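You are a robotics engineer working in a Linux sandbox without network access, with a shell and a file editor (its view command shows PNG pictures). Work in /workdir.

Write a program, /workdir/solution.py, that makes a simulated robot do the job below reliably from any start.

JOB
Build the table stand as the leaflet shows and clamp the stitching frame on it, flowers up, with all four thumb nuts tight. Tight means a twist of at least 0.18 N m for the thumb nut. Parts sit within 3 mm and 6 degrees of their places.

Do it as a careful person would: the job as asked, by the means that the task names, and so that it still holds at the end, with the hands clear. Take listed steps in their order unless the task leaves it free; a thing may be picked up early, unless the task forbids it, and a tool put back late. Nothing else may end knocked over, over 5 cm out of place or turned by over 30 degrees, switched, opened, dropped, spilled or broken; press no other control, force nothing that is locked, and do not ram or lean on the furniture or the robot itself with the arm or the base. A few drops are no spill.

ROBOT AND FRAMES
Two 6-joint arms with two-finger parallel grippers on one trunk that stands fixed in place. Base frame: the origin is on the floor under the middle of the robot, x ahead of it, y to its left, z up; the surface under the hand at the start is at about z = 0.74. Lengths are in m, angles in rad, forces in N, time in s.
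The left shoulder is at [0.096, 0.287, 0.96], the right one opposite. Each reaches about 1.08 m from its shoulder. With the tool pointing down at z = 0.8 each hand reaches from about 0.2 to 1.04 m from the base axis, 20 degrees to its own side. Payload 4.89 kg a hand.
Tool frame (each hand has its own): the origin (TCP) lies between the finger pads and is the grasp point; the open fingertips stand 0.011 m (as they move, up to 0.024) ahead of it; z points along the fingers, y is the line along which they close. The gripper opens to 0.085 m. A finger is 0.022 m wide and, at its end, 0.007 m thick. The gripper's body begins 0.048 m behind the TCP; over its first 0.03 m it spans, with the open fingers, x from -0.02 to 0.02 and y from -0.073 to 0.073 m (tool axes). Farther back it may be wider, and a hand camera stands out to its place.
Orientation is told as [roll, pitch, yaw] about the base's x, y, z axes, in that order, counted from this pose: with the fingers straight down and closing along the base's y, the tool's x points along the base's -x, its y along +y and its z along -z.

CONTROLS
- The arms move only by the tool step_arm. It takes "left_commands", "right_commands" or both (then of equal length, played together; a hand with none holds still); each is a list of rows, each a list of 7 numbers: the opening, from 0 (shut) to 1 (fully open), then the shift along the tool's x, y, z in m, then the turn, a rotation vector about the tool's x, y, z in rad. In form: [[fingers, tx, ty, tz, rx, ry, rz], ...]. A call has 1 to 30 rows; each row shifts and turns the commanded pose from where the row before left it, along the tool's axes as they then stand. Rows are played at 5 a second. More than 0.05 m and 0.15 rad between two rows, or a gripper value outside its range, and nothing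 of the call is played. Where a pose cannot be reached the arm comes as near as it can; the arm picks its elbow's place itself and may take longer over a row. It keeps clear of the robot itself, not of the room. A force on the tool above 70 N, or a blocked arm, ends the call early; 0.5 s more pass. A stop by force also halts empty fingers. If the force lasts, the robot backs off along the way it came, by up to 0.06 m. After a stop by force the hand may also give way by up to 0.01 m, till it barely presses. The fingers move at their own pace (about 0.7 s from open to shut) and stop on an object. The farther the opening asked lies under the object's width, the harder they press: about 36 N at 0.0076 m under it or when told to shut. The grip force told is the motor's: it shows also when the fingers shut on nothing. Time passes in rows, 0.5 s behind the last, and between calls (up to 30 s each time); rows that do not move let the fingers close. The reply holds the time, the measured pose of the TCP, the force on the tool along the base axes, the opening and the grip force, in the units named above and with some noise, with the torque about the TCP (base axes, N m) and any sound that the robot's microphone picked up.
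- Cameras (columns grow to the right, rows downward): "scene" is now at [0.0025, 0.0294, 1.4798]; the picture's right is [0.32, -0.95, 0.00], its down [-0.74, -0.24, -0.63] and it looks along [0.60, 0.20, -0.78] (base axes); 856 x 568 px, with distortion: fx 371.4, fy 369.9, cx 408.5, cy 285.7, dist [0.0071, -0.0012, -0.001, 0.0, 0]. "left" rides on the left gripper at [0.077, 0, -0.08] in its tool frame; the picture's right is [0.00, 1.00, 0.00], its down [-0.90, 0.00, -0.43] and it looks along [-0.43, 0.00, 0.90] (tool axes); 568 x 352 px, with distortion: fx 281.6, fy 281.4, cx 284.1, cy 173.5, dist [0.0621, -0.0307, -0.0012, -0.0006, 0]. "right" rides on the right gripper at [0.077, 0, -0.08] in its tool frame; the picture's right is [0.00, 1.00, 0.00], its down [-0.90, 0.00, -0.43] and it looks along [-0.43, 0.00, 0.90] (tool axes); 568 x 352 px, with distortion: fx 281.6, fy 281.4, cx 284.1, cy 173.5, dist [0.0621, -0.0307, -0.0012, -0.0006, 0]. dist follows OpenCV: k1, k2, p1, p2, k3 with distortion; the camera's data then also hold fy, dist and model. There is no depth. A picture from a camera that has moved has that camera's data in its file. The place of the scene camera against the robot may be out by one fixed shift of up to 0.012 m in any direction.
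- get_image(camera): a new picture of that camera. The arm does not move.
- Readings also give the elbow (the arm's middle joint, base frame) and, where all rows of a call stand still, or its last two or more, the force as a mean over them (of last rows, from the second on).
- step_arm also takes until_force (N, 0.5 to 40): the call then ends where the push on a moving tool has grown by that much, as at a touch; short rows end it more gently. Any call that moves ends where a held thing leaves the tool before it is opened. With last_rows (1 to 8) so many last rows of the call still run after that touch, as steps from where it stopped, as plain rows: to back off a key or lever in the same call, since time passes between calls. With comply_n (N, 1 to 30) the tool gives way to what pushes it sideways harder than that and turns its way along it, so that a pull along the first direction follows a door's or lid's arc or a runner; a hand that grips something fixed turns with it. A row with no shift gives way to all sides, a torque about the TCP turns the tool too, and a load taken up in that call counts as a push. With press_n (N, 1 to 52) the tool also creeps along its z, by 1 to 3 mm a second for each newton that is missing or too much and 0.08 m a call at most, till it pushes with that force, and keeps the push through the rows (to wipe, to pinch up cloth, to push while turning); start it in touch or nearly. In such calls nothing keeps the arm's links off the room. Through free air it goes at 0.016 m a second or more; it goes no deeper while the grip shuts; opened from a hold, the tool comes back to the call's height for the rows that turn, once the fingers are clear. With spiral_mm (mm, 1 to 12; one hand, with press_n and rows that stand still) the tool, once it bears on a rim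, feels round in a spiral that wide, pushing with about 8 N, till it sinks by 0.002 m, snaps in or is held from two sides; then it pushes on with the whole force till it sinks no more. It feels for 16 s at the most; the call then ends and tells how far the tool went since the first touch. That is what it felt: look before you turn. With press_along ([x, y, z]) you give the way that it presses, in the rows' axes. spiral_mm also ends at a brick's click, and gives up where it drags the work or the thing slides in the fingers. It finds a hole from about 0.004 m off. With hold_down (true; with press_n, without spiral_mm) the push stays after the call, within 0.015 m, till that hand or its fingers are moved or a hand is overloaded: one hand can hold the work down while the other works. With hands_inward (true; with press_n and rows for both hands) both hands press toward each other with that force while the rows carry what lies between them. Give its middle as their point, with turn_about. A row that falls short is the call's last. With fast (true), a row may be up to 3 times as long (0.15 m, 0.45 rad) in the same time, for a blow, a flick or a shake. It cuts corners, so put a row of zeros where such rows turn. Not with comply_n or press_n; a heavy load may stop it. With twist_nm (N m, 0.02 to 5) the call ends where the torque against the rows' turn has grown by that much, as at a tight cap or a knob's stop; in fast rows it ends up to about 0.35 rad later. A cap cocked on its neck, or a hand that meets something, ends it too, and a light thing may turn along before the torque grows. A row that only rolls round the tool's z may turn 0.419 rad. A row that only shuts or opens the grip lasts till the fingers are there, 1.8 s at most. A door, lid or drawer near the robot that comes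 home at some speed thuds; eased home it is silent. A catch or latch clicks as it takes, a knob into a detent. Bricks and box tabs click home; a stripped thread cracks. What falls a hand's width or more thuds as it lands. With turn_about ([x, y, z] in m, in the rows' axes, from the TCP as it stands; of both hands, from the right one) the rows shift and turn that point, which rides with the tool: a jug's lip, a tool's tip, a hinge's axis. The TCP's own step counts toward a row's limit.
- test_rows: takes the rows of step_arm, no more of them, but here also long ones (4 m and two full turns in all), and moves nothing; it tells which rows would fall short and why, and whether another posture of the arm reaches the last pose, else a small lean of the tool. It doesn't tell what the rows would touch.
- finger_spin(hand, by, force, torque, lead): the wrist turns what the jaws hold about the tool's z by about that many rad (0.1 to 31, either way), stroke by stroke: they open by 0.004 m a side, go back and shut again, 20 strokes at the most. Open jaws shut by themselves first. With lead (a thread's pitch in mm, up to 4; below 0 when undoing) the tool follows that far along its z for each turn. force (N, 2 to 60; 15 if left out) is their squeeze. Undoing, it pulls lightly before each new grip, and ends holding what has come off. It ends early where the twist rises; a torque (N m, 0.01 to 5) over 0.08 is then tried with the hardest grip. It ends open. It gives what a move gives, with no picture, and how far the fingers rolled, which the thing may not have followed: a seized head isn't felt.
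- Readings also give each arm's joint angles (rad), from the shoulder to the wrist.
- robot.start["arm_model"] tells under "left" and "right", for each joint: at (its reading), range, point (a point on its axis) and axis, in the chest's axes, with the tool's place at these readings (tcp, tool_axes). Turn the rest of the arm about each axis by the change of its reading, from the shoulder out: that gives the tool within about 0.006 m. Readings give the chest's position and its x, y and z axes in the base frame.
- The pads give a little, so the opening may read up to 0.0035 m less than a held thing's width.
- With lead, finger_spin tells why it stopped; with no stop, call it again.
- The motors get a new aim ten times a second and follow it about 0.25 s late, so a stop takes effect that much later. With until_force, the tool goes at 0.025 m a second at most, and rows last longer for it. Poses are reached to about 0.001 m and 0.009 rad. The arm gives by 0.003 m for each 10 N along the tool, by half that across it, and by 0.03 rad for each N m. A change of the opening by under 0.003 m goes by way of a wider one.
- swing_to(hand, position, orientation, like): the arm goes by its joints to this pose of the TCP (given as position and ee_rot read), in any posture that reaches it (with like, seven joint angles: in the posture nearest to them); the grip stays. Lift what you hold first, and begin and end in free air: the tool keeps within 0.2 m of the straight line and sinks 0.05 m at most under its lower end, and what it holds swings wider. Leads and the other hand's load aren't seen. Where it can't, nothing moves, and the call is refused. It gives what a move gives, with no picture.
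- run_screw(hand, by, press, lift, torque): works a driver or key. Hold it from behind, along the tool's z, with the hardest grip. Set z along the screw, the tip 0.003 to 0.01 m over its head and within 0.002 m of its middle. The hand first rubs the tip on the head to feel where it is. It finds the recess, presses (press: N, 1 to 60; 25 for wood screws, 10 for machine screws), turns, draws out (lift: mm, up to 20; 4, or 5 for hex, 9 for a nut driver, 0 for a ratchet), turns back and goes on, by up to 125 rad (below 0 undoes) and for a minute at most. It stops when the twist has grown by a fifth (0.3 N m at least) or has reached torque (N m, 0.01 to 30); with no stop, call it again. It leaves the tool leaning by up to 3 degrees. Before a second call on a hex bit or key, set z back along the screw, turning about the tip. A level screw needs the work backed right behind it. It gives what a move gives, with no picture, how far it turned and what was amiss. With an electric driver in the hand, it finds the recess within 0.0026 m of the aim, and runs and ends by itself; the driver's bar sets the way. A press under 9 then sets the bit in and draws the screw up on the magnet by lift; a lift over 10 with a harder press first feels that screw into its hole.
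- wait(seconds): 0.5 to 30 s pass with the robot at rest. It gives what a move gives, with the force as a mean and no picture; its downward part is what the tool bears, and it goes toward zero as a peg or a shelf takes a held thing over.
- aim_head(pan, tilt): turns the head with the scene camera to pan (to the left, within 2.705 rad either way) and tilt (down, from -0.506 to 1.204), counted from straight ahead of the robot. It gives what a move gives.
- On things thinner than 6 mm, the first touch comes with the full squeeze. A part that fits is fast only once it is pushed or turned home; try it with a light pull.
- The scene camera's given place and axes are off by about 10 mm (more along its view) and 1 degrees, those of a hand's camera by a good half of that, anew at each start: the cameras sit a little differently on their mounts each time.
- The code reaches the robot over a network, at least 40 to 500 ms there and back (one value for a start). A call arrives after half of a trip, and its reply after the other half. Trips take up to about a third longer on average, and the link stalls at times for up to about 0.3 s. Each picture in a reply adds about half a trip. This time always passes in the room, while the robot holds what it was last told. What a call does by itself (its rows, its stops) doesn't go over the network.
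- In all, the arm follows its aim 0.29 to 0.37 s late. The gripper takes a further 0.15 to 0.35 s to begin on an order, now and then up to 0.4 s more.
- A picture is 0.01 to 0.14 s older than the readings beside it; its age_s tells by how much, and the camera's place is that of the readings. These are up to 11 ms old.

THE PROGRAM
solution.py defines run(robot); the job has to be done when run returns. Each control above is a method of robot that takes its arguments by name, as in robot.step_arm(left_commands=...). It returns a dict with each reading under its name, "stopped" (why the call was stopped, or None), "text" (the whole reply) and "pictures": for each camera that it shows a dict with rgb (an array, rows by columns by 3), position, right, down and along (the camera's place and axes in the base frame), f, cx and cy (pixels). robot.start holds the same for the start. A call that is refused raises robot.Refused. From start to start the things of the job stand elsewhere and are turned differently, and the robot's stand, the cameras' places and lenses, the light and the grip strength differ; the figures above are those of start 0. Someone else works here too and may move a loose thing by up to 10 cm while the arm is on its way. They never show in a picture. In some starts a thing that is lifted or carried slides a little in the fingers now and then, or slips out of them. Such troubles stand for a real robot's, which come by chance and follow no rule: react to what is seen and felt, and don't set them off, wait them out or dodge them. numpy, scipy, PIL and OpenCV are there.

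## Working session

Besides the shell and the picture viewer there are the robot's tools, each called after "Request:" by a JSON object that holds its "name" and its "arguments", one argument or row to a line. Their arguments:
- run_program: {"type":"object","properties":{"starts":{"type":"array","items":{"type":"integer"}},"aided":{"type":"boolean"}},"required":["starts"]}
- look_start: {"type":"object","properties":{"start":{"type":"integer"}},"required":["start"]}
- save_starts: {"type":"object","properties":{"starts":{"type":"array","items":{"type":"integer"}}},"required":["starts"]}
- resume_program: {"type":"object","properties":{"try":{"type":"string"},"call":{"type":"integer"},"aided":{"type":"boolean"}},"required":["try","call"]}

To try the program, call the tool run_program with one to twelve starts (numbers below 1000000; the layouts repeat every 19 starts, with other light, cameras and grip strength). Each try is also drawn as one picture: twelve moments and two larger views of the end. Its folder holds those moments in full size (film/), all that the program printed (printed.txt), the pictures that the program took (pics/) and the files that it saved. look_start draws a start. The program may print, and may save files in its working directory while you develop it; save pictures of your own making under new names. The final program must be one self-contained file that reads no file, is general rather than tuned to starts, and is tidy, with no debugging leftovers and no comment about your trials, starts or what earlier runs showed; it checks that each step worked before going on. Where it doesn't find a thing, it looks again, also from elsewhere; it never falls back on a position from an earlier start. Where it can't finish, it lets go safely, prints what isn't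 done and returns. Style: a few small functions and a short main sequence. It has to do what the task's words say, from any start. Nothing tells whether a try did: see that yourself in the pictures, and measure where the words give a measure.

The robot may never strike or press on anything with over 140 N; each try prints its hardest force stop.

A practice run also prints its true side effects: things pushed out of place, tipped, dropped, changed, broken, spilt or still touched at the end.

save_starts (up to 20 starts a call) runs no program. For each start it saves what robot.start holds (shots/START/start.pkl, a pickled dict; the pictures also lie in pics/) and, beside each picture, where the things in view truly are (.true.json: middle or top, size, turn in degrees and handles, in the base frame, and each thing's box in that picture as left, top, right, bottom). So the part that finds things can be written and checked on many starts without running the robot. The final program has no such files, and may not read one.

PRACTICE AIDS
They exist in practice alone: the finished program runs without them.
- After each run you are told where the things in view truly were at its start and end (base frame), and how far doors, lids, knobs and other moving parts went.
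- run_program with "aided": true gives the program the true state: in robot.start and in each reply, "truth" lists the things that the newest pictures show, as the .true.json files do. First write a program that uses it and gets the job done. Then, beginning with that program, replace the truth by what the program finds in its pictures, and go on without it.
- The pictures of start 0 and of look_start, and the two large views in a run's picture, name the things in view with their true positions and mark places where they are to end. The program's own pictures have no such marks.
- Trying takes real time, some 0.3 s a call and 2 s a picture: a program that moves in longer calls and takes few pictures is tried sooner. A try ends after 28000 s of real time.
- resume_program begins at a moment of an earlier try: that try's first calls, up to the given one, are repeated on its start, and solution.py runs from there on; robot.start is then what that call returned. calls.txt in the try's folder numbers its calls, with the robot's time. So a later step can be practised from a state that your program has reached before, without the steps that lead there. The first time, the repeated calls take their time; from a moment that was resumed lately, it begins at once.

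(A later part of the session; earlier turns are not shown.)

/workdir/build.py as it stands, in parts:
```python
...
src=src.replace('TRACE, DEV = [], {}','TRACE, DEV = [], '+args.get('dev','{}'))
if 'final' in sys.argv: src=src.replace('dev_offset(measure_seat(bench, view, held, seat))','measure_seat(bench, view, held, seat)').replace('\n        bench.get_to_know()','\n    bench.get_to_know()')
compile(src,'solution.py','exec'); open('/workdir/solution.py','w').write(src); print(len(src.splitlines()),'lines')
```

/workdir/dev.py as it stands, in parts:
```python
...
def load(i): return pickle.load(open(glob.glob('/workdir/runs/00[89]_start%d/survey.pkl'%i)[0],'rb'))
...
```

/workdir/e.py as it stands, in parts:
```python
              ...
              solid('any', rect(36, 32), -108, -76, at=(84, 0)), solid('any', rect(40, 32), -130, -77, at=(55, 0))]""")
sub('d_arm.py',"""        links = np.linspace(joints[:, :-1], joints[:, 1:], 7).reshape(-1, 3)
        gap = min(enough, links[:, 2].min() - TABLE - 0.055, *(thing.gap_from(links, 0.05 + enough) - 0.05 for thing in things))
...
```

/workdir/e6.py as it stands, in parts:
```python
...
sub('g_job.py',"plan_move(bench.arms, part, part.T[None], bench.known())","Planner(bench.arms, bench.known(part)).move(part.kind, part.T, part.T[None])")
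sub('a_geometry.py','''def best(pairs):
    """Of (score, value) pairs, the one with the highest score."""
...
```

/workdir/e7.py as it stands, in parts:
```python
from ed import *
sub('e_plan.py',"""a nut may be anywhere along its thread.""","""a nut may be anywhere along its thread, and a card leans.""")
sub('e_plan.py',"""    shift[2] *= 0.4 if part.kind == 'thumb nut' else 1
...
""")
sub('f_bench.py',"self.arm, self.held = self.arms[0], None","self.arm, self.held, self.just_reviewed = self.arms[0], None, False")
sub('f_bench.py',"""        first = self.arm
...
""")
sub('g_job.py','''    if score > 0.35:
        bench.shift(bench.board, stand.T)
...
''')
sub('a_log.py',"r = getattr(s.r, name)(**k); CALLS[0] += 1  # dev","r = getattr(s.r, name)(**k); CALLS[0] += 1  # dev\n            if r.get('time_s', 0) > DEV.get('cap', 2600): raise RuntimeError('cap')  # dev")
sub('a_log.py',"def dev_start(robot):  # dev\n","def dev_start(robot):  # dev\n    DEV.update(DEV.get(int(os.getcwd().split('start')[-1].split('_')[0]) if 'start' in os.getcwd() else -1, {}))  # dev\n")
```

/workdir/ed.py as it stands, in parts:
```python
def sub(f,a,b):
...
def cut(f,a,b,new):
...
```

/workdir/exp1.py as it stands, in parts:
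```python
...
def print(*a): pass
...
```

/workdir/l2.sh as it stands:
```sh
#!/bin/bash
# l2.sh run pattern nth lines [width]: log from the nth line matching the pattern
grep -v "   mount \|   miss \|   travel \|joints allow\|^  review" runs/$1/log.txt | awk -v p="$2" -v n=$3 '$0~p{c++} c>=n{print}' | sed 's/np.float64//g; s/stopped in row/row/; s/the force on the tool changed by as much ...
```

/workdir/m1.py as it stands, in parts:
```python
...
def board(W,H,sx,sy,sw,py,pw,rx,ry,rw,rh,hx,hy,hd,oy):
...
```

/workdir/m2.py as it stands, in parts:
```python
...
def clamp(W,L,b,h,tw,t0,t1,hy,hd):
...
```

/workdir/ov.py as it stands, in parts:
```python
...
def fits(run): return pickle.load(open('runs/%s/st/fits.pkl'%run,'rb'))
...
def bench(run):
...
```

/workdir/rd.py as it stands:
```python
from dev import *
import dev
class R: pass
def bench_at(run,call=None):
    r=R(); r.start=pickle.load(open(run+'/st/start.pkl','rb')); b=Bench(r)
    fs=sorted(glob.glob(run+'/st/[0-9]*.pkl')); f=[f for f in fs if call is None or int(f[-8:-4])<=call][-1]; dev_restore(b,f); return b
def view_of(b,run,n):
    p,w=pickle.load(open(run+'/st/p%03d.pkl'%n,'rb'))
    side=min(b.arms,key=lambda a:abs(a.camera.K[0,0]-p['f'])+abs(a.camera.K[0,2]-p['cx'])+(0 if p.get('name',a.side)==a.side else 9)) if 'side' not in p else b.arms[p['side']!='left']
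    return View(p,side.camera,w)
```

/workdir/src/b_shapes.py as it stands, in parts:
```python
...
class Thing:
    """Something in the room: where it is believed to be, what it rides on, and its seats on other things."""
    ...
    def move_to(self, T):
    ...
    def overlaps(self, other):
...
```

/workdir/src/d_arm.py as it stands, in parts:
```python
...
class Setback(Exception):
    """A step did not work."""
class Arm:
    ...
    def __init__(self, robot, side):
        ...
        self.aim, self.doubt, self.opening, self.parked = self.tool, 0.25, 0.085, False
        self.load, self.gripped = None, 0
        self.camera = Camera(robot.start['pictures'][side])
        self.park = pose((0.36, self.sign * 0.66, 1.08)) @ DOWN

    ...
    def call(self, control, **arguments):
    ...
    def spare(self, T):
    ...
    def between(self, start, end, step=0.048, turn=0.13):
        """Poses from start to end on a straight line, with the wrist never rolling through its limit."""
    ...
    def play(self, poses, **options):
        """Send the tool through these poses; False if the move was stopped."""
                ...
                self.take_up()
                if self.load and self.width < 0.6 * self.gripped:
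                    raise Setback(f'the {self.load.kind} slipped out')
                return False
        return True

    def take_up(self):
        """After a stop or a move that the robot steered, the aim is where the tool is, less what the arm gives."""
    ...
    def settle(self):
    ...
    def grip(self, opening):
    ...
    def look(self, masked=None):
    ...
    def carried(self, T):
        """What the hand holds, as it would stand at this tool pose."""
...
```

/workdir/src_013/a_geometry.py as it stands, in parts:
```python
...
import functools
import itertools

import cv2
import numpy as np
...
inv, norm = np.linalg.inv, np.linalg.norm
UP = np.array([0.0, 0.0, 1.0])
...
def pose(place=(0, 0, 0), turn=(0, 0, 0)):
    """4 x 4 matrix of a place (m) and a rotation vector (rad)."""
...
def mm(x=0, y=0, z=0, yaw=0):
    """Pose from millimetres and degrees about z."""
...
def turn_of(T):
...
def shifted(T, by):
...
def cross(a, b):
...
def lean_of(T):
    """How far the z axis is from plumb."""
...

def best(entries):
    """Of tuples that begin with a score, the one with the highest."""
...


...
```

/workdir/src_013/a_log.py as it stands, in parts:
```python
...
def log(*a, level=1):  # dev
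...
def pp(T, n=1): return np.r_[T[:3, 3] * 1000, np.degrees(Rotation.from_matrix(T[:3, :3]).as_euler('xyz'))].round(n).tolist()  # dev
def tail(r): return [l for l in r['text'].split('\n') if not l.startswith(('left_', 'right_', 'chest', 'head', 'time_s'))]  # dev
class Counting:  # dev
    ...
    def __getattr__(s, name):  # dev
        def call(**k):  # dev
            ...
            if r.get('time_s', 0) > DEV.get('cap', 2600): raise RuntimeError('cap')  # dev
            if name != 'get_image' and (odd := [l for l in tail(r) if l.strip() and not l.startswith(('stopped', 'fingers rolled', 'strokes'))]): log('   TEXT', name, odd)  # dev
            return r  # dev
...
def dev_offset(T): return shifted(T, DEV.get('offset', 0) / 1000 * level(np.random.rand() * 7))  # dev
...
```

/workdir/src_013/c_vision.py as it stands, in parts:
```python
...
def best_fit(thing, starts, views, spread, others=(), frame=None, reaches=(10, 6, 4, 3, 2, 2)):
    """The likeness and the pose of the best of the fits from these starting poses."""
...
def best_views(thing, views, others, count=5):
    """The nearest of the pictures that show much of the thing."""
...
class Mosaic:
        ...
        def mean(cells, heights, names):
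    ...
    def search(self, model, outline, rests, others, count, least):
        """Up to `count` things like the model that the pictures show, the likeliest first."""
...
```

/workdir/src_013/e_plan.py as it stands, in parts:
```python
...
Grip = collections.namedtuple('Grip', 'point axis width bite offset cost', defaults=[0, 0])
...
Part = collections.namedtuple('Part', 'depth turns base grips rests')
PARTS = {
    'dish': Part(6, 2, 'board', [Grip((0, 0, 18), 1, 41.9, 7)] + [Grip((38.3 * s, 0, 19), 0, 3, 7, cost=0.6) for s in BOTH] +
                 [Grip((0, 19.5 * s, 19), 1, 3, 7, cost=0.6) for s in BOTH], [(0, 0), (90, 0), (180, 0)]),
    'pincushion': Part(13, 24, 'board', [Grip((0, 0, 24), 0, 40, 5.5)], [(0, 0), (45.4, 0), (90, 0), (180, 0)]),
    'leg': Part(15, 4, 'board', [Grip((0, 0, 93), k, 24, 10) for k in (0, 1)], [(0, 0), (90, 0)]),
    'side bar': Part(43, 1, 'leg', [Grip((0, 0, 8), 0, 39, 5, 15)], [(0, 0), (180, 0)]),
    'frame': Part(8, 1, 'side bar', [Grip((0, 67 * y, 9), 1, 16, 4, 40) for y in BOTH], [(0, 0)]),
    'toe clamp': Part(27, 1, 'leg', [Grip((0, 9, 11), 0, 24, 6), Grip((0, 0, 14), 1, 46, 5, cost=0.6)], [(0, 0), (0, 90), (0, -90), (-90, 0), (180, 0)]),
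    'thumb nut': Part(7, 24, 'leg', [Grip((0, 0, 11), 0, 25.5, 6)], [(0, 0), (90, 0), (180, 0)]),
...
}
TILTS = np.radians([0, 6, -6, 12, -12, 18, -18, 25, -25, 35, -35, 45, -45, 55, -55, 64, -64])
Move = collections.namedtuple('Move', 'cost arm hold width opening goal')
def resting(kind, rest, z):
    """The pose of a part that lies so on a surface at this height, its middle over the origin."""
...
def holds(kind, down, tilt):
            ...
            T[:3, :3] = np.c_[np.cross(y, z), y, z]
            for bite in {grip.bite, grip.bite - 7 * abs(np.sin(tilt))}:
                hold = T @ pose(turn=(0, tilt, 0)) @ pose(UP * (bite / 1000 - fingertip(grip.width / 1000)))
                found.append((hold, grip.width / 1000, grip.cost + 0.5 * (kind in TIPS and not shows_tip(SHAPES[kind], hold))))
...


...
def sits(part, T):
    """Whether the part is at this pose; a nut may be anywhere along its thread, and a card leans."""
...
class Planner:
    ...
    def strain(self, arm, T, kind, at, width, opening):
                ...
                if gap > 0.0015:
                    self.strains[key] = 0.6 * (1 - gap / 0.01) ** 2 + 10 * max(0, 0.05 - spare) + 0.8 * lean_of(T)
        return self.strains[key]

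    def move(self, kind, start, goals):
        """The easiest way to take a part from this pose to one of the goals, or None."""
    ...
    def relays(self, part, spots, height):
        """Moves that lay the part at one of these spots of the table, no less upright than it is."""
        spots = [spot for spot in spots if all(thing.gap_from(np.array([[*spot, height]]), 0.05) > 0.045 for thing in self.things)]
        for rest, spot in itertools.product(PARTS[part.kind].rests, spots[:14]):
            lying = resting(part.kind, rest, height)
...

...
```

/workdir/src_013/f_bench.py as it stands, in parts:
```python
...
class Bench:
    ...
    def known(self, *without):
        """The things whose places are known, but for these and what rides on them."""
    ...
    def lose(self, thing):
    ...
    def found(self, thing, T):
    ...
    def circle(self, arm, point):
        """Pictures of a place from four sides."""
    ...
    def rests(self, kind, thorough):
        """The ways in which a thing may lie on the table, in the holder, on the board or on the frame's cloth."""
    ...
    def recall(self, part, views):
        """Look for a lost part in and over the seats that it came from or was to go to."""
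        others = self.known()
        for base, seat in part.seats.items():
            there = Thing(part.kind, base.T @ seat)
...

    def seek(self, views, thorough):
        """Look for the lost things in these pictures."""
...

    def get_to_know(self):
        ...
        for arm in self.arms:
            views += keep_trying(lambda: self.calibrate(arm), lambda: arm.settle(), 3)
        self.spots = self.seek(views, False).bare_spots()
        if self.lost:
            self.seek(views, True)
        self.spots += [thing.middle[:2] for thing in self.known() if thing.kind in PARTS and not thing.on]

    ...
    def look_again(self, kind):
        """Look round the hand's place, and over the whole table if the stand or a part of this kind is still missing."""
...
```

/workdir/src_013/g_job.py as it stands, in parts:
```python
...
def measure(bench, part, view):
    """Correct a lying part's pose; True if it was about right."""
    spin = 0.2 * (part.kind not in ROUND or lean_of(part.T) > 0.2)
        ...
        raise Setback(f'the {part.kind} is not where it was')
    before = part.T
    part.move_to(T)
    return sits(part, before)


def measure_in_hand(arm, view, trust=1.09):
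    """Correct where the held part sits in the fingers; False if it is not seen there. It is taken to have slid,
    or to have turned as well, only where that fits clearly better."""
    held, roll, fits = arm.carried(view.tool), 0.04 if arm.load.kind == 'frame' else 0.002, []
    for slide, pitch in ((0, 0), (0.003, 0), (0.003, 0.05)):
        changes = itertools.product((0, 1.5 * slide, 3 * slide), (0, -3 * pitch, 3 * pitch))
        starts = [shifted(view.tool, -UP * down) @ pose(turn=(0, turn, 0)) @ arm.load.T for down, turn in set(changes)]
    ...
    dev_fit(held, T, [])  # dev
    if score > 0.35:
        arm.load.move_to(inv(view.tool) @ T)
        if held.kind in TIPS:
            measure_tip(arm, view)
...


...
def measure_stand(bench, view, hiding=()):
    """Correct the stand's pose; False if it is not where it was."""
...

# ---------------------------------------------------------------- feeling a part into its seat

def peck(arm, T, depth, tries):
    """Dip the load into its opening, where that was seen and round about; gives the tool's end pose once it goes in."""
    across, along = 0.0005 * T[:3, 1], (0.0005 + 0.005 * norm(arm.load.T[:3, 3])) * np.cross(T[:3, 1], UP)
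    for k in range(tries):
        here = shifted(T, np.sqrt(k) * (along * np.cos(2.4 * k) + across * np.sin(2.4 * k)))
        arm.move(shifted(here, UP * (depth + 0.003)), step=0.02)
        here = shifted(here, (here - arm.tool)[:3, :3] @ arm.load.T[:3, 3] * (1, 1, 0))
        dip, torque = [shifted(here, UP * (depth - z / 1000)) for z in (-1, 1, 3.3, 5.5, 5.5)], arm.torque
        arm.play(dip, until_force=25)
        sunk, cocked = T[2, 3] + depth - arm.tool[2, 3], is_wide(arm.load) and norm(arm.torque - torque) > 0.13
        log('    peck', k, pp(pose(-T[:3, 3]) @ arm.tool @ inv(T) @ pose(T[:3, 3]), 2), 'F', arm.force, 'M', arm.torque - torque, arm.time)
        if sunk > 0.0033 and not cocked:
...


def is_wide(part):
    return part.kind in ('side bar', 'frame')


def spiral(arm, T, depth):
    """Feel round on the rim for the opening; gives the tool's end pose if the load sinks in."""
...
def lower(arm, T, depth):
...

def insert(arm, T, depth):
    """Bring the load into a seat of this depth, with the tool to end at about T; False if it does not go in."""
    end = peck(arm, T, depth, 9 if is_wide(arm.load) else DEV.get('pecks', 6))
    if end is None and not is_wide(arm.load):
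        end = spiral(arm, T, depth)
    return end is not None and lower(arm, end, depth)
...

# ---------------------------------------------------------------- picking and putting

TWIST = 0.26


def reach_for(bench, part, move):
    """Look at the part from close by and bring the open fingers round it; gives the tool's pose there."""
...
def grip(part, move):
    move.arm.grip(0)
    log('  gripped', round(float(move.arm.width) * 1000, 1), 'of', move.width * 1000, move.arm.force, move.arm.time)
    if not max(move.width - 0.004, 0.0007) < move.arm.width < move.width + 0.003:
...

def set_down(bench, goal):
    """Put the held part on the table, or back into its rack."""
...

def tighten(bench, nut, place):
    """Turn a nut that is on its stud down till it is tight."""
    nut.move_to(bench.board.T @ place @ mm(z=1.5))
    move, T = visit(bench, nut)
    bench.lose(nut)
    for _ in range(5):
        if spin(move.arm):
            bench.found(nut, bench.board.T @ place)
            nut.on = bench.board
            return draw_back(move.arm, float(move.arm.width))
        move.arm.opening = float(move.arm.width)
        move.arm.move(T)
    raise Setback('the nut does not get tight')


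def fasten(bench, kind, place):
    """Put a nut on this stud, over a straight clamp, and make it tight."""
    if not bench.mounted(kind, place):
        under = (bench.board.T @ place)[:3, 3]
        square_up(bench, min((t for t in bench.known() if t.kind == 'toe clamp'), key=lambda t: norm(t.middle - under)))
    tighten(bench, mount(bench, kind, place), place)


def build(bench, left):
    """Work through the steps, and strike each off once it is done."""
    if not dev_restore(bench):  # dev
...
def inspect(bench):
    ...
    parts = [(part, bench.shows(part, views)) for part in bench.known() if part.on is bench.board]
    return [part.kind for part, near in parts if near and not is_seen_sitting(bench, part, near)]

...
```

```bash
cd /workdir && python - <<'E'
from ed import *
# 3
sub('d_arm.py',"""                if self.load and self.width < 0.6 * self.gripped:
                    raise Setback(f'the {self.load.kind} slipped out')
                return False
        return True
""","""                if self.load and not self.holds_on():
                    raise Setback(f'the {self.load.kind} slipped out')
                if 'blocked' in self.stopped:
                    raise Setback(f'the {self.side} arm is blocked')
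                return False
        return True

    def holds_on(self):
        return min(0.6 * self.gripped, 0.003) < self.width < self.gripped + 0.004
""")
sub('d_arm.py',"        self.load, self.gripped = None, 0\n","        self.load, self.gripped, self.troubles = None, 0, []\n")
sub('a_log.py',"not l.startswith(('stopped', 'fingers rolled', 'strokes'))]","not l.startswith(('stopped', 'fingers rolled', 'strokes', 'hardest press', 'stops so')) and 'joints allow' not in l and 'went since' not in l]")
sub('g_job.py',"""    arm.settle()
    if arm.load and 0.6 * arm.gripped < arm.width < arm.gripped + 0.004:
""","""    arm.settle()
    arm.troubles.append(arm.tool)
    if arm.load and arm.holds_on():
""")
sub('e_plan.py',"""+ 0.8 * lean_of(T)
        return self.strains[key]""","""+ 0.8 * lean_of(T)
                    self.strains[key] += 0.25 * sum(is_close(T, other) for other in arm.troubles)
        return self.strains[key]""")
sub('a_geometry.py',"def best(entries):",'''def is_close(A, B):
    return norm((A - B)[:3, 3]) < 0.05 and norm(turn_of(inv(A) @ B)) < 0.15


def best(entries):''')
sub('e_plan.py',"Grip((0, 0, 93), k, 24, 10)","Grip((0, 0, 93), k, 24, 14)")
# 4
cut('f_bench.py',"        others = self.known()\n        for base, seat in part.seats.items():","    def seek(","""        others, fits = self.known(), [(0.5, None, None, None)]
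        for base, seat in part.seats.items():
            there = Thing(part.kind, base.T @ seat)
            if base in others and not any(other.kind == part.kind and other.overlaps(there) for other in others):
                starts = [shifted(there.T, UP * z) @ pose(turn=(lean, 0, 0))
                          for z in np.arange(0, PARTS[part.kind].depth + 4, 5) / 1000 for lean in (0, -0.06, 0.06)]
                score, T = best_fit(there, starts, best_views(there, views, others, 3), FREE, others)
                log('  recall', part.kind, base.kind, round(score, 2), pp(inv(there.T) @ T))
                fits.append((score - 30 * max(0, norm((T - there.T)[:2, 3]) - 0.002), T, base, there.T))
        _, T, base, seated = best(fits)
        if base:
            self.found(part, T)
            if sits(part, seated):
                part.on = base
                part.move_to(seated)

""")
# 7
sub('e_plan.py',"""            for bite in {grip.bite, grip.bite - 7 * abs(np.sin(tilt))}:
""","""            height = np.max((1000 * SHAPES[kind].corners - grip.point) @ down)
            most = (height - 2.5 - 11 * abs(np.sin(tilt))) / np.cos(tilt)
            for bite in set(np.minimum((grip.bite, grip.bite - 7 * abs(np.sin(tilt))), most)):
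""")
E
grep -n "pinc" runs/013_start28/log.txt | cut -c1-250 | head -30; python sh.py a 3 013_start28:31 013_start28:32 013_start28:33 013_start28:34 013_start28:35 013_start28:36
```

```text
116:  search pincushion 2 [(0.82, [815.0, -7.0, 739.0, 0.0, 0.0, -8.0])]
158:pincushion [55.0, -112.0, 9.0, 0.0, 0.0, 0.0] True 0.78 left [815.4, -6.7, 738.8, 0.0, 0.0, -7.6] [0.0, -0.0, 41.1, 180.0, 0.0, 0.0] 0.058 
216:  search pincushion 2 [(0.69, [814.0, -3.0, 743.0, 45.0, 0.0, -173.0])]
218:pincushion [55.0, -112.0, 9.0, 0.0, 0.0, 0.0] False 2.02 right [814.4, -3.0, 742.6, 45.4, 0.0, -172.6] [-20.2, 0.0, 30.1, -122.6, 0.0, -90.0] 0.058 [576.0, -84.0, 738.8, 0.0, 0.0, 165.0]
253:pincushion [55.0, -112.0, 9.0, 0.0, 0.0, 0.0] True 0.66 left [576.0, -84.0, 738.8, 0.0, 0.0, 165.0] [0.0, -0.0, 41.1, 180.0, 0.0, -30.0] 0.058 
263:SETBACK the pincushion is not where it was
290:  review pincushion 0.01 [10.1, 4.9, 0.0, 0.0, 0.0, -3.8]
304:  search pincushion 11 []
394:  search pincushion 11 []
395:SETBACK no pincushion can be taken
429:  search pincushion 11 []
518:  search pincushion 11 []
519:SETBACK no pincushion can be taken
553:  search pincushion 11 []
642:  search pincushion 11 []
643:SETBACK no pincushion can be taken
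677:  search pincushion 11 []
766:  search pincushion 11 []
767:SETBACK no pincushion can be taken
```

View /workdir/v/a.png

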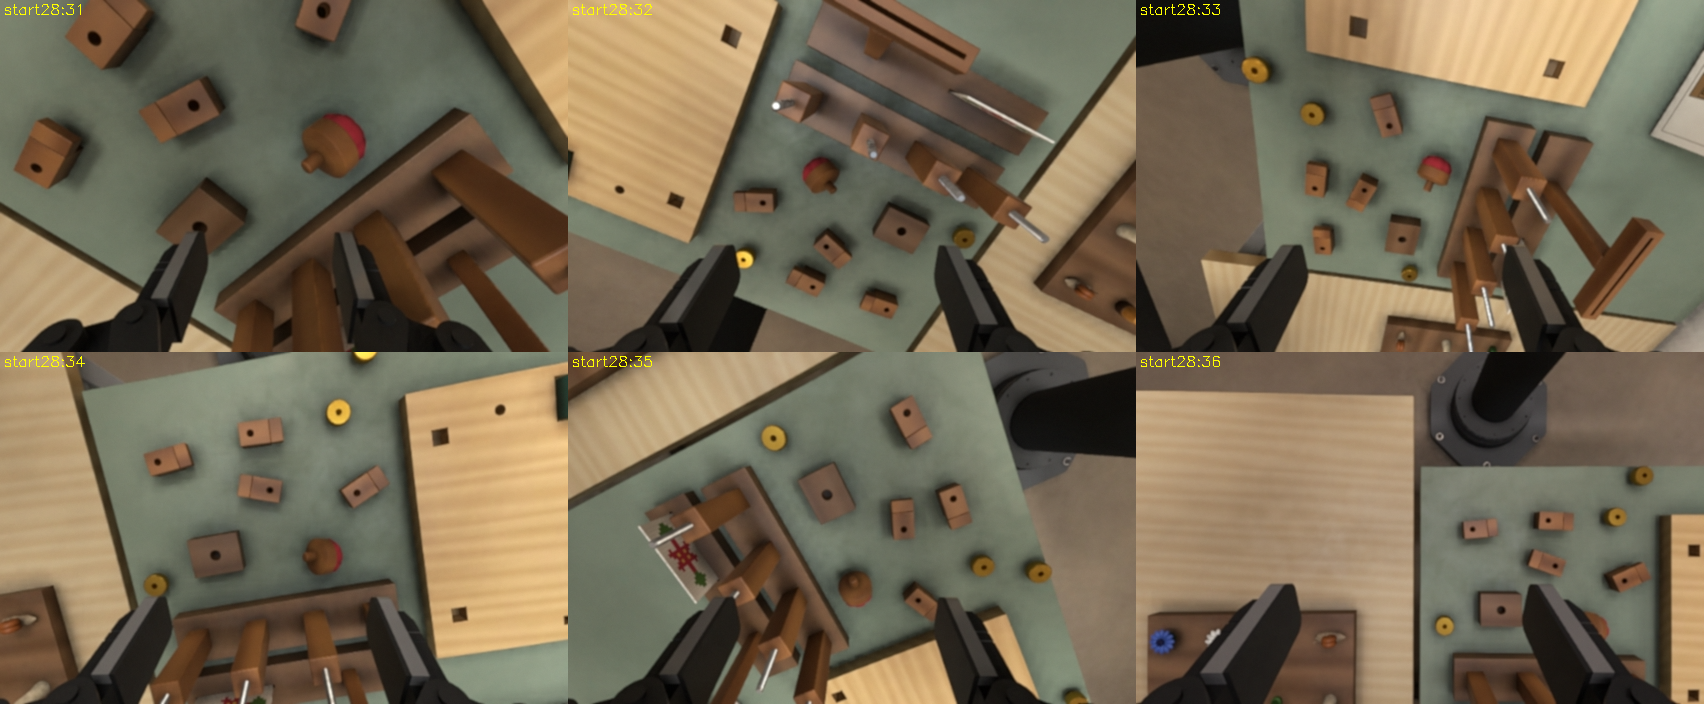

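```bash
cd /workdir && export OMP_NUM_THREADS=1 OPENBLAS_NUM_THREADS=1 && cat > t21.py <<'E'
from rd import *
run='runs/013_start28'; b=bench_at(run); vs=[view_of(b,run,n) for n in (31,32,33,34,35)]
def hit(v,px,z):
    r=v.T[:3,:3]@inv(v.camera.K)@np.r_[px,1]; return v.T[:3,3]+r*(z-v.T[2,3])/r[2]
c=np.mean([hit(v,p,.76) for v,p in zip(vs,[(335,145),(252,173),(299,170),(322,203),(288,236)])],0); print(c)
for r in (90,100,112,120,135,150):
    t=Thing('pincushion',np.eye(4)); st=[pose((*c[:2],0),UP*y)@resting('pincushion',(r,0),b.board.T[2,3]) for y in np.arange(0,6.28,.3)]
    s,T=best_fit(t,st,vs,FLAT,(),pose(c)); s2,T2=best_fit(t,[T],vs,(.02,.02,.004,.2,.2,.3),(),pose(c))
    print(r,round(s,2),pp(T),round(s2,2),np.degrees(np.arccos(T2[2,2])).round(1),Thing('pincushion',T2).low[2].round(4))
E
python t21.py
```

```text
[ 0.59 -0.04  0.76]
90 0.45 [584.7, -65.1, 758.8, 90.0, 0.0, 172.9] 0.54 107.3 0.7386
100 0.47 [581.1, -65.5, 764.0, 100.0, 0.0, 165.1] 0.63 122.1 0.7388
112 0.58 [581.6, -64.4, 769.3, 112.0, 0.0, 165.5] 0.65 122.2 0.7388
120 0.62 [581.5, -62.6, 772.7, 120.0, 0.0, 164.1] 0.64 122.0 0.7386
135 0.54 [580.7, -58.1, 778.2, 135.0, 0.0, 158.0] 0.65 122.4 0.7388
150 0.48 [580.4, -51.7, 781.8, 150.0, 0.0, 145.4] 0.47 151.2 0.7387
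```

```bash
cd /workdir && python - <<'E'
from ed import *
# 8
sub('e_plan.py',"[(0, 0), (45.4, 0), (90, 0), (180, 0)]","[(0, 0), (45.4, 0), (90, 0), (122, 0), (180, 0)]")
sub('e_plan.py','''no less upright than it is."""''','''no less upright than it is, and never on a thin peg."""''')
sub('e_plan.py',"itertools.product(PARTS[part.kind].rests, spots[:14])","itertools.product(PARTS[part.kind].rests[part.kind == 'pincushion':], spots[:14])")
# 6
sub('e_plan.py',"TILTS = np.radians","TALL = ('leg', 'chart post', 'card')\nTOE_GRIP = Grip((0, -10, 16), 0, 24, 3.5, cost=0.3)\nTILTS = np.radians")
sub('g_job.py',"""    or to have turned as well, only where that fits clearly better.\"\"\"
""","""    or to have turned as well, only where that fits clearly better. A tall part's slide is felt instead.\"\"\"
""")
sub('g_job.py',"""    for slide, pitch in ((0, 0), (0.003, 0), (0.003, 0.05)):
""","""    for slide, pitch in ((0, 0), (0, 0.05)) if held.kind in TALL else ((0, 0), (0.003, 0), (0.003, 0.05)):
""")
sub('g_job.py','''def peck(arm, T, depth, tries):''','''def feel_slide(arm, T, depth):
    """Touch the rim beside the opening with the load; gives how far that has slid down in the fingers."""
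    rim = shifted(T, UP * depth + 0.004 * T[:3, 1])
    arm.move(shifted(rim, UP * 0.032))
    force = arm.force
    arm.play(arm.between(arm.aim, shifted(rim, -0.01 * UP), 0.002) + [shifted(rim, -0.01 * UP)] * 2, until_force=3)
    slide = arm.tool[2, 3] - 0.0003 * (arm.force - force)[2] - rim[2, 3] if arm.stopped else 0
    log('    slide', round(slide * 1000, 1), arm.force - force, bool(arm.stopped), arm.time)
    arm.play([shifted(arm.aim, UP * 0.004)])
    return slide


def peck(arm, T, depth, tries):''')
cut('g_job.py',"        dip, torque = [shifted(here","        log('    peck'","""        dip, torque = [shifted(here, UP * (depth - z / 1000)) for z in steps], arm.torque
        arm.play(dip, until_force=force)
        sunk, cocked = T[2, 3] + depth - arm.tool[2, 3], arm.load.kind in WIDE and norm(arm.torque - torque) > 0.13
""")
sub('g_job.py',"""    for k in range(tries):
        here = shifted(T, np.sqrt(k)""","""    force, steps = (3, [*range(-2, 6), 5.5, 5.5]) if arm.load.kind == 'card' else (25, [-1, 1, 3.3, 5.5, 5.5])
    for k in range(tries):
        here = shifted(T, np.sqrt(k)""")
sub('g_job.py',"""def is_wide(part):
    return part.kind in ('side bar', 'frame')


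""","")
sub('e_plan.py',"TALL = ('leg', 'chart post', 'card')\n","TALL, WIDE = ('leg', 'chart post', 'card'), ('side bar', 'frame', 'card')\n")
sub('g_job.py',"""    end = peck(arm, T, depth, 9 if is_wide(arm.load) else DEV.get('pecks', 6))
    if end is None and not is_wide(arm.load):
""","""    cocks = arm.load.kind in ('side bar', 'frame')
    end = peck(arm, T, depth, 9 if cocks else 6)
    if end is None and not cocks:
""")
E
grep -n "def put" -A 28 src/g_job.py | head -5; grep -h "^card\|^chart post" -A 14 runs/013_start{1,11,14,16,18,19,26}/log.txt | grep "peck\|lower\|spiral" | sed 's/np.float64//g' | cut -c1-170 | head -50
```

```text
213:def put(bench, seat):
214-    """Fit the held part into its seat on the stand, and see that it sits there."""
215-    arm, part = bench.arm, bench.held
216-    depth, feel = PARTS[part.kind].depth / 1000, start_thread if part.kind == 'thumb nut' else insert
217-    part.seats, trust = {**part.seats, bench.board: seat}, 1.09
```

```bash
cd /workdir && for s in 1 11 14 16 18 19 26; do echo == $s; ./l2.sh 013_start$s '^card' 1 22 170 | grep "in hand\|seat\|peck\|lower\|spiral\|placed" | head -14; done
```

```text
== 1
<p86 c377>  in hand 0.72 [-2.4, 0.2, 5.2, 0, -0, 0.1] of 0.62 0.72 0.74
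  seat 0.78 103 [-0, -0.2, -0, 0, 0, -0.14]
    peck 0 [0.95, 1.04, 6.8, 0, 0.21, 0] F [ 1.3  0.  -0.4] M [0.05 0.05 0.  ] 1452.5
    lower [0.39, 0.84, -2.6, 0, 0.21, 0] [ 0.3  0.7 -0.5] [ 0.03  0.04 -0.01] 1454.2
<p87 c383>  placed card 0.86 [-0.4, -0.3, 0, 0, 0, -0.6] of 0.86 0.86
<p88 c386><p89 c388><p90 c390><p91 c392>  placed leg 0.88 [-0.3, 0.2, 0, 0, 0, -1.8] of 0.88 0.88
  placed leg 0.87 [0.6, -0.1, 0, 0, 0, -1.5] of 0.87 0.87
  placed leg 0.85 [0.8, -0.6, 0, 0, 0, 1.2] of 0.85 0.81
  placed chart post 0.75 [-0.2, 0.1, 0, 0, 0, 0] of 0.75 0.76
  placed card 0.67 [-0.5, 0.2, 0, 0, 0, -0.5] of 0.67 0.7
  placed frame 0.77 [0, 0, 0, 0, 0, -0] of 0.77 0.77
  placed side bar 0.78 [0.6, -0.1, 0, 0, 0, 0] of 0.78 0.6
  placed dish 0.75 [0.8, -0.1, 0, 0, 0, -0.1] of 0.75 0.77
  placed pincushion 0.9 [-0.2, 0.5, 0, 0, 0, -0] of 0.9 0.92
== 11
<p85 c379>  in hand 0.78 [-2, -0.2, 9.6, 0.1, 0, -0] of 0.74 0.78 0.82
  seat 0.76 144 [-0.3, 0.03, -0, 0, 0, -0.39]
    peck 0 [0.49, -0.12, 6.42, 0.17, 0.11, -0.08] F [ 0.5  0.7 -0.6] M [ 0.03 -0.01 -0.02] 1459.3
    lower [-0.57, -0.3, 1.12, 0.29, 0.91, -0.14] [-0.8  0.2  1.3] [0.   0.03 0.04] 1461.1
<p86 c385>  placed card 0.88 [-0.2, -0.2, 0, 0, 0, -0.5] of 0.88 0.88
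<p87 c387><p88 c389><p89 c391><p90 c393>  placed leg 0.68 [0.5, -0.1, 0, 0, 0, 0] of 0.68 0.68
  placed leg 0.85 [-0.8, 0.8, 0, 0, 0, -5.6] of 0.85 0.86
  placed leg 0.81 [-0.2, 0.1, 0, 0, 0, -1] of 0.81 0.81
  placed chart post 0.78 [-0.2, -0.3, 0, 0, 0, -0.3] of 0.78 0.78
  placed card 0.79 [3.7, -0, 5.8, 0.2, -7.6, -0.3] of 0.44 0.79
  placed frame 0.74 [0.1, -0.1, 0, 0, 0, 0.3] of 0.74 0.77
  placed side bar 0.77 [0.8, 0.3, 0, 0, 0, -0] of 0.77 0.8
  placed side bar 0.7 [0.5, 0.4, 0, 0, 0, 0.4] of 0.7 0.7
  placed dish 0.79 [-0.2, -0.1, 0, 0, 0, -0.1] of 0.79 0.76
== 14
<p84 c363>  in hand 0.77 [-1.9, -0, 10.4, 0, 0, -0] of 0.68 0.77 0.79
  seat 0.76 146 [-0.12, 0.17, -0, 0, 0, 0.02]
    peck 0 [0.38, -0.16, 7.52, 0, 0.12, 0.05] F [-0.8 -0.3 -0.3] M [0.01 0.01 0.01] 1445.8
    lower [-0.28, 0.44, 1.02, 0.46, 0.12, 0.05] [-0.4  1.3  4.9] [0.22 0.04 0.  ] 1447.6
<p85 c369>  placed card 0.87 [-0.5, 0.1, 0, 0, 0, 0] of 0.87 0.88
== 16
<p90 c388>  in hand 0.74 [-1.4, 0.2, 0, -0, 0, 0.1] of 0.74 0.75 0.8
  seat 0.82 131 [-0.15, 0.39, -0, 0, 0, 0.08]
    peck 0 [-1.36, -0.12, 8.9, -0.07, 0.91, 0.23] F [-2.4  0.4  8. ] M [-0.05  0.58 -0.07] 1579.1
    peck 1 [-3.06, 0.18, 9.2, -0.13, 0.91, 0.23] F [-2.4 -0.7  8.3] M [-0.06  0.48  0.01] 1582.6
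    peck 2 [-1.06, -0.72, 9.7, -0.02, 0.4, 0.23] F [-1.   0.7  7.3] M [0.01 0.23 0.01] 1586.2
    peck 3 [0.24, 1.08, 9.7, -0.16, 0.67, 0.23] F [-0.7 -0.5  5.9] M [-0.06  0.45  0.  ] 1589.8
    peck 4 [-2.86, -0.22, 9.8, -0.11, 0.68, 0.23] F [-1.4  0.3  7.2] M [-0.03  0.44  0.02] 1593.3
    peck 5 [0.74, -0.42, 9.7, -0.14, 0.39, 0.23] F [-1.2 -0.5  4.8] M [-0.02  0.24 -0.01] 1596.9
    lower [0.1, 0.05, -1, 0, 0, -0] [-0.5  0.6  2.7] [-0.02  0.   -0.01] 1619.4
<p91 c407>  placed card 0.85 [0.3, 0.8, 0, 0, 0, 0.7] of 0.85 0.87
<p92 c410><p93 c412><p94 c414><p95 c416>  placed leg 0.75 [-0.3, -0.7, 0, 0, 0, 3.6] of 0.75 0.79
  placed leg 0.72 [-0.6, -0.1, 0, 0, 0, -2.4] of 0.72 0.74
  placed leg 0.85 [0.4, -0.2, 0, 0, 0, -3.7] of 0.85 0.85
  placed leg 0.77 [0.6, -0.1, 0, 0, 0, -0.5] of 0.77 0.76
== 18
<p84 c361>  in hand 0.78 [-1.5, 0.1, 0, -0, 0, 0] of 0.78 0.82 0.82
  seat 0.72 135 [0.08, -0.3, 0, 0, 0, -0.25]
    peck 0 [-0.69, 0.33, 5.15, -0.07, -0.41, 0.36] F [-0.8 -0.2  0.2] M [ 0.01 -0.07 -0.01] 1421.4
    lower [-0.01, -0.25, -0.35, -0.3, -0.4, 0.36] [-0.3 -1.3  6.2] [-0.15  0.01  0.01] 1423.3
<p85 c367>  placed card 0.82 [0.1, -0.7, 0, 0, 0, 0.1] of 0.82 0.81
<p86 c370><p87 c372><p88 c374><p89 c376>  placed leg 0.81 [-0.2, 0, 0, 0, 0, -1] of 0.81 0.73
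  placed leg 0.86 [-0, -1.2, 0, 0, 0, 0.2] of 0.86 0.86
  placed leg 0.86 [0.8, -0.5, 0, 0, 0, -1.9] of 0.86 0.87
  placed chart post 0.77 [0.4, -0, 0, 0, 0, 0.3] of 0.77 0.79
  placed card 0.73 [-0.4, -0.4, 0, 0, 0, 0.3] of 0.73 0.76
  placed frame 0.8 [-0, 0.6, 0, 0, 0, 0.2] of 0.8 0.81
  placed side bar 0.73 [0.7, 0.2, 0, 0, 0, 0.1] of 0.73 0.62
  placed dish 0.59 [-0.5, -1, 0, 0, 0, -0.6] of 0.59 0.64
  placed pincushion 0.89 [-0.1, 0.9, 0, 0, 0, -0] of 0.89 0.9
== 19
<p96 c426>  in hand 0.78 [0.5, -0.1, 0, 0.1, -0, 0] of 0.78 0.79 0.79
  seat 0.73 131 [-0.1, 0.06, -0, 0, 0, 0.39]
    peck 0 [0.22, 0.31, 7.35, 0, -0.15, 0.16] F [ 0.9  0.4 -0.4] M [ 0.01  0.01 -0.03] 1749.1
    lower [-0.41, -0.08, 0.05, 0.12, -0.26, 0.14] [-0.6  0.1  2.4] [ 0.02 -0.05 -0.04] 1751.2
<p97 c432>  placed card 0.68 [0.1, 2.6, 0, 0, 0, -0.1] of 0.68 0.72
<p98 c434><p99 c436><p100 c438><p101 c440>  placed leg 0.84 [-0.7, 0.6, 0, 0, 0, 4.3] of 0.84 0.83
  placed leg 0.82 [0.4, 0.7, 0, 0, 0, -0.6] of 0.82 0.84
  placed leg 0.87 [0.6, -0.3, 0, 0, 0, -1.5] of 0.87 0.87
  placed chart post 0.8 [-0.1, -0, 0, 0, 0, 0.6] of 0.8 0.81
  placed card 0.71 [0.6, -0.1, 0, 0, 0, 0.5] of 0.71 0.71
  placed frame 0.82 [0.3, 0.5, 0, 0, 0, 0.2] of 0.82 0.84
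  placed side bar 0.72 [0.5, 0.3, 0, 0, 0, 0.3] of 0.72 0.75
  placed side bar 0.71 [-0.1, 0.2, 0, 0, 0, 0.4] of 0.71 0.76
  placed dish 0.75 [-0.4, 1, 0, 0, 0, 0.1] of 0.75 0.74
== 26
<p89 c396>  in hand 0.69 [0.2, -0.1, -0, 0.1, -0, 0.1] of 0.69 0.75 0.77
  seat 0.88 118 [0.02, 0.15, -0, 0, 0, -0.17]
    peck 0 [0.38, -0.62, 6.7, 0.02, 0, 0.19] F [ 0.2  0.7 -0.5] M [-0.02 -0.02  0.06] 1465.4
    lower [0.27, -0.49, -0, 0.14, 0.01, 0.19] [-1.9 -0.1  3.7] [0.02 0.08 0.  ] 1467.1
<p90 c402>  placed card 0.78 [-0.7, 0.3, 0, 0, 0, 0.1] of 0.78 0.8
<p91 c404><p92 c406><p93 c408><p94 c410>  placed leg 0.73 [-0.8, 0.1, 0, 0, 0, -1] of 0.73 0.72
  placed leg 0.54 [-0.6, 0.1, 0, 0, 0, -0.2] of 0.54 0.6
  placed leg 0.88 [-0.2, -0.1, 0, 0, 0, -2.7] of 0.88 0.9
  placed leg 0.79 [-0.1, -0.9, 0, 0, 0, -0.7] of 0.79 0.82
  placed chart post 0.85 [0.1, 0.1, 0, 0, 0, -0.2] of 0.85 0.86
  placed card 0.78 [-0.2, 0.2, 0, 0, 0, -0] of 0.78 0.79
  placed frame 0.79 [-0.2, 0.3, 0, 0, 0, 0] of 0.79 0.79
  placed side bar 0.82 [0.3, 0.5, 0, 0, 0, -0] of 0.82 0.82
  placed side bar 0.77 [0.6, -0.2, 0, 0, 0, 0.4] of 0.77 0.78
```

```bash
cd /workdir && for s in 1 11 14 16 18; do grep "^card" runs/013_start$s/log.txt | head -1 | cut -c1-130; ./l2.sh 013_start$s '^card' 1 3 170 | grep seen; python - <<E
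import json,glob
for f in sorted(glob.glob('shots/$s/pics/*scene*.true.json')):
    d=json.load(open(f)); d=d if isinstance(d,list) else d.get('things',d)
    for t in d:
        if 'card' in str(t.get('name')): print({k:v for k,v in t.items() if k!='box'})
E
done
```

```text
card [0.0, 122.0, 152.0, 0.0, 0.0, 0.0] True 0.56 right [731.3, -220.0, 746.4, 0.0, 0.0, -90.2] [-11.2, 0.0, 68.6, 180.0, 12.0, 18
<p85 c372>  seen 0.7 [-0.3, -3.7, 0, 0, 0, 0]
{'name': 'stitch chart card', 'centre': [0.729, -0.22, 0.78], 'size': [0.09, 0.002, 0.065], 'yaw': -90.0, 'tilt': 4, 'foot_top_z': [0.748, 0.813]}
card [0.0, 122.0, 152.0, 0.0, 0.0, 0.0] True 0.08 left [680.4, -170.9, 747.9, 0.0, 0.0, -90.1] [0.0, -0.0, 68.3, 180.0, 0.0, 0.0] 
<p84 c374>  seen 0.73 [-0.4, -1.1, 0, -0, 0, 0.3]
{'name': 'stitch chart card', 'centre': [0.679, -0.17, 0.78], 'size': [0.09, 0.002, 0.065], 'yaw': -90.0, 'tilt': 4, 'foot_top_z': [0.748, 0.813]}
card [0.0, 122.0, 152.0, 0.0, 0.0, 0.0] True 0.39 left [778.8, -103.4, 747.3, 0.0, 0.0, -89.8] [0.0, -0.0, 68.3, 180.0, 0.0, 0.0] 
<p83 c358>  seen 0.7 [-2, -2.2, 0, -0, 0, -0]
{'name': 'stitch chart card', 'centre': [0.776, -0.104, 0.78], 'size': [0.09, 0.002, 0.065], 'yaw': -90.0, 'tilt': 4, 'foot_top_z': [0.748, 0.813]}
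card [0.0, 122.0, 152.0, 0.0, 0.0, 0.0] True 0.1 right [789.8, -169.0, 747.6, 0.0, 0.0, -90.7] [-0.0, 0.0, 68.3, 180.0, 0.0, 180.0
<p89 c383>  seen 0.76 [2.1, -1.6, 0, -0, 0, -0.1]
{'name': 'stitch chart card', 'centre': [0.788, -0.169, 0.78], 'size': [0.09, 0.002, 0.065], 'yaw': -91.0, 'tilt': 4, 'foot_top_z': [0.748, 0.813]}
card [0.0, 122.0, 152.0, 0.0, 0.0, 0.0] True 0.27 right [688.8, -239.5, 747.2, 0.0, 0.0, -98.4] [-5.6, 0.0, 68.7, 180.0, 6.0, 180.
<p83 c356>  seen 0.68 [0.3, -1.4, 0, -0, 0, 0.1]
{'name': 'stitch chart card', 'centre': [0.687, -0.239, 0.78], 'size': [0.09, 0.002, 0.065], 'yaw': -98.0, 'tilt': 4, 'foot_top_z': [0.748, 0.813]}
```

```bash
cd /workdir && python - <<'E'
from ed import *
sub('e_plan.py',"TALL, WIDE = ('leg', 'chart post', 'card'), ('side bar', 'frame', 'card')\nTOE_GRIP = Grip((0, -10, 16), 0, 24, 3.5, cost=0.3)\n","TALL, WIDE = ('leg', 'chart post', 'card'), ('side bar', 'frame')\n")
sub('e_plan.py',"""    'toe clamp': Part(27, 1, 'leg', [Grip((0, 9, 11), 0, 24, 6), Grip((0, 0, 14), 1, 46, 5, cost=0.6)], [(0, 0), (0, 90), (0, -90), (-90, 0), (180, 0)]),""",
"""    'toe clamp': Part(27, 1, 'leg', [Grip((0, 9, 11), 0, 24, 6), Grip((0, 0, 14), 1, 46, 5, cost=0.6), Grip((0, -10, 16), 0, 24, 3.5, cost=0.9)],
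                      [(0, 0), (0, 90), (0, -90), (-90, 0), (180, 0)]),""")
sub('g_job.py','''    """Correct a lying part's pose; True if it was about right."""''','''    """Correct a lying part's pose; True if it was about right. A card is seen edge on, which tells nothing along it."""''')
sub('g_job.py',"""    before = part.T
    part.move_to(T)
""","""    before = part.T
    part.move_to(T @ pose((inv(T) @ before)[:3, 3] * (part.kind == 'card', 0, 0)))
""")
sub('g_job.py',"""    if score > 0.35:
        arm.load.move_to(inv(view.tool) @ T)
        if held""","""    if score > 0.35 and held.kind != 'card':
        arm.load.move_to(inv(view.tool) @ T)
        if held""")
cut('g_job.py',"def insert(arm","# ---------------------------------------------------------------- picking and putting",'''def find_opening(arm, T, depth):
    """The tool's end pose once the load has entered its seat, or None. A wide load would only cock in a spiral."""
    if arm.load.kind in WIDE:
        return peck(arm, T, depth, 9)
    end = peck(arm, T, depth, 6)
    return spiral(arm, T, depth) if end is None else end


def insert(arm, T, depth):
    """Bring the load into a seat of this depth, with the tool to end at about T; False if it does not go in."""
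    end = find_opening(arm, T, depth)
    return end is not None and lower(arm, end, depth)


def rock_in(arm, T, depth):
    """Dip one corner of the card into the slot, slide it to the slot's end, and only then lower the other corner."""
    corners = [T @ arm.load.T @ mm(x=45 * side, yaw=90 - 90 * side) for side in BOTH]
    _, tilted, along = best((arm.spare(S := corner @ pose(turn=(0, 0.17, 0)) @ inv(corner) @ T), S, corner[:3, 0]) for corner in corners)
    end = find_opening(arm, shifted(tilted, -0.004 * along), depth)
    if end is None:
        return False
    aside = np.cross(UP, along) * (np.cross(UP, along) @ (end - tilted)[:3, 3])
    way = [shifted(S, aside + 0.002 * along + UP * (depth - 0.0055)) for S in (tilted, T)]
    arm.play(arm.between(arm.aim, way[0], 0.002) + arm.between(*way, 0.002), until_force=8)
    log('    rocked', arm.force, arm.torque)
    return lower(arm, shifted(T, aside), depth)


def spin(arm, by, force):
    """Turn a nut down; gives the twist at which it stopped, or 0 while it still runs."""
    arm.call('finger_spin', hand=arm.side, by=by, force=force, torque=TWIST, lead=1)
    arm.take_up()
    arm.opening = float(arm.width)
    log('    spin', pp(arm.tool), arm.force, arm.width, arm.time, tail(arm.reply))
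    if slipped := re.search(r'at about ([\\d.]+) N m', arm.stopped or ''):
        return float(slipped[1])
    if arm.stopped and 'torque asked for' not in arm.stopped:
        raise Setback(f'the nut does not turn: {arm.stopped}')
    return TWIST * bool(arm.stopped)


def start_thread(arm, T, depth):
    """Set the nut on the stud and run it down to just over the clamp."""
    arm.move(shifted(T, UP * (depth + 0.003)), step=0.01)
    arm.play([shifted(T, UP * (depth - z)) for z in (0, 0.002, 0.002, 0.002)])
    log('    on stud', (arm.tool - T)[:3, 3] * 1000, arm.force)
    if not spin(arm, 15.5, 15):
        arm.move(shifted(T, UP * 0.003))
        spin(arm, 15.5, 15)
    return True


''')
sub('a_geometry.py',"import itertools\n","import itertools\nimport re\n")
cut('g_job.py',"def put(bench, seat):","def set_down(",'''def line_up(bench, seat, depth, trust):
    """Hold the part over its seat and measure both; gives the tool's end pose, or None if that has to be done anew."""
    arm, before = bench.arm, bench.arm.load.T
    bench.go(shifted(bench.board.T @ seat @ inv(before), UP * (depth + 0.06)))
    view = arm.look()
    seen, held = measure_in_hand(arm, view, trust), arm.carried(view.tool)
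    if not seen and held.kind not in TALL:
        raise Setback(f'the {held.kind} is not seen in the hand')
    if not measure_stand(bench, view, [held]):
        return bench.look_again('board')
    T = dev_offset(measure_seat(bench, view, held, seat)) @ inv(arm.load.T)
    if held.kind in TALL and abs(slide := feel_slide(arm, T, depth)) > 0.002:
        return arm.load.move_to(inv(T) @ shifted(T @ before, -slide * UP))
    return T


def put(bench, seat):
    """Fit the held part into its seat on the stand, and see that it sits there."""
    arm, part = bench.arm, bench.held
    depth, feel = PARTS[part.kind].depth / 1000, {'thumb nut': start_thread, 'card': rock_in}.get(part.kind, insert)
    part.seats = {**part.seats, bench.board: seat}
    for trust in (1.09, 1.02, 1.02, 1.02, 1.02):
        T = line_up(bench, seat, depth, trust)
        if T is not None and feel(arm, T, depth):
            break
    else:
        raise Setback(f'the {part.kind} does not go in')
    let_go(bench, shifted(bench.board.T @ seat, UP * 0.002 * (part.kind == 'thumb nut')), bench.board)
    if not is_seen_sitting(bench, part, bench.circle(arm, part.middle) if part.kind == 'card' else [arm.look()]):
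        bench.lose(part)
        raise Setback(f'the {part.kind} does not sit in its place')


''')
cut('g_job.py',"def tighten(","def build(",'''def tighten(bench, nut, place):
    """Turn a nut that is on its stud down till it is tight. Where the fingers slip early, they try twice more."""
    nut.move_to(bench.board.T @ place @ mm(z=1))
    move, T = visit(bench, nut)
    bench.lose(nut)
    twists = []
    while len(twists) < 7 and max(twists, default=0) < 0.22 and np.count_nonzero(twists) < 3:
        if twists:
            move.arm.move(T)
        twists.append(spin(move.arm, 31, 30))
    if max(twists) < TIGHT:
        raise Setback('the nut does not get tight')
    bench.found(nut, bench.board.T @ place)
    nut.on = bench.board
    draw_back(move.arm, float(move.arm.width))


def fasten(bench, kind, place):
    """Run a nut down this stud, straighten the clamp under it, and make it tight."""
    nut = mount(bench, kind, place)
    square_up(bench, min((t for t in bench.known() if t.kind == 'toe clamp'), key=lambda t: norm(t.middle - nut.middle)))
    tighten(bench, nut, place)


''')
sub('g_job.py',"TWIST = 0.26\n\n\n","")
sub('g_job.py',"# ---------------------------------------------------------------- feeling a part into its seat\n","# ---------------------------------------------------------------- feeling a part into its seat\n\nTIGHT, TWIST = 0.19, 0.26\n\n")
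sub('g_job.py',"if near and not is_seen_sitting(bench, part, near)]","if near and not any(is_seen_sitting(bench, part, [view]) for view in near)]")
sub('g_job.py',"move.arm.force, move.arm.time)","move.arm.force, move.arm.time, move.arm.reply.get(move.arm.side + '_finger_force'))")
E
sed -i "s/^if 'final' in sys.argv: src=src.replace('dev_offset/if 'final' in sys.argv: src=src.replace('dev_offset/" build.py; python build.py && export OMP_NUM_THREADS=1 OPENBLAS_NUM_THREADS=1 && (python t20.py 1 leg,post,pinc 0 5 8 > v/t20a.txt 2>&1 & python t5.py 0 1 3 7 13 16; wait; cat v/t20a.txt)
```

```text
1574 lines
0 dish pinc leg bar fram clam nut post card t 22
1 dish pinc via(L1.4/55,35 89) R1.4/64,26 leg bar fram clam L1.1/12,12 nut post card t 64
3 dish pinc L0.8 leg bar fram clam nut post card t 22
7 dish L0.7 pinc R1.0/24,24 leg bar fram clam nut post card t 25
13 dish L0.7 pinc R2.0/17,17 leg R0.7/17,17 bar fram clam L1.0/12,12 via(L1.5/17,18 0) L0.6 nut via(L0.8/12,11 0) L0.3 post L0.9/17,17 card L1.2/34,34 t 54
16 dish pinc L0.7 leg bar fram clam via(R0.7/6,6 0) L0.3 nut post card t 21
0 leg r90b:L0.7/0,0>R1.7/54,35 r90b:L1.7/45,45 r90b:R2.2/24,65>L0.4/6,6 r90:L0.8/6,6>L1.6/45,45
0  post r90b:NONE[770, 382, 769, 90, 0, -1] gap20 r90b:NONE[762, 209, 769, 90, 0, -95] gap30 r90b:NONE[638, 167, 769, 90, 0, 93] gap6 r90b:NONE[749, 161, 769, 90, 0, -148] gap3
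0 shion r45b:L0.9/18,27 r122:L1.5/35,41>L0.9/18,27(23s) r90:L0.9/0,44>L0.9/18,27(22s) r0b:L0.6/0,0
5 leg r90b:L0.6/0,0>L1.6/45,45 r90:L1.8/35,35>L1.6/45,45 r90b:L0.6/0,0>L1.6/45,45 r90:L1.6/45,45
5  post r90b:NONE[791, 314, 769, 90, 0, -70] gap24 r90b:NONE[673, 252, 769, 90, 0, 39] gap16 r90b:R2.3/54,35 r90b:NONE[591, 207, 769, 90, 0, 17] gap6
5 shion r0b:L0.6/0,0 r122b:L1.1/35,41>L0.9/18,27(30s) r90:L1.6/45,45 r45:L0.9/18,27
8 leg r90:R1.6/34,55 r90b:L0.6/0,0>L1.5/45,45 r90:R0.7/0,0>R1.6/34,55 r90b:R1.9/24,65
8  post r90b:NONE[572, 126, 769, 90, 0, 59] gap10 r90b:R2.3/54,35 r90b:NONE[652, 81, 769, 90, 0, -42] gap17 r90b:NONE[649, 211, 769, 90, 0, -14] gap3
8 shion r0:R0.8/0,0 r0b:L0.6/0,0 r45:L1.3/45,0 r122b:L1.1/35,41>L0.9/18,27(32s)
```

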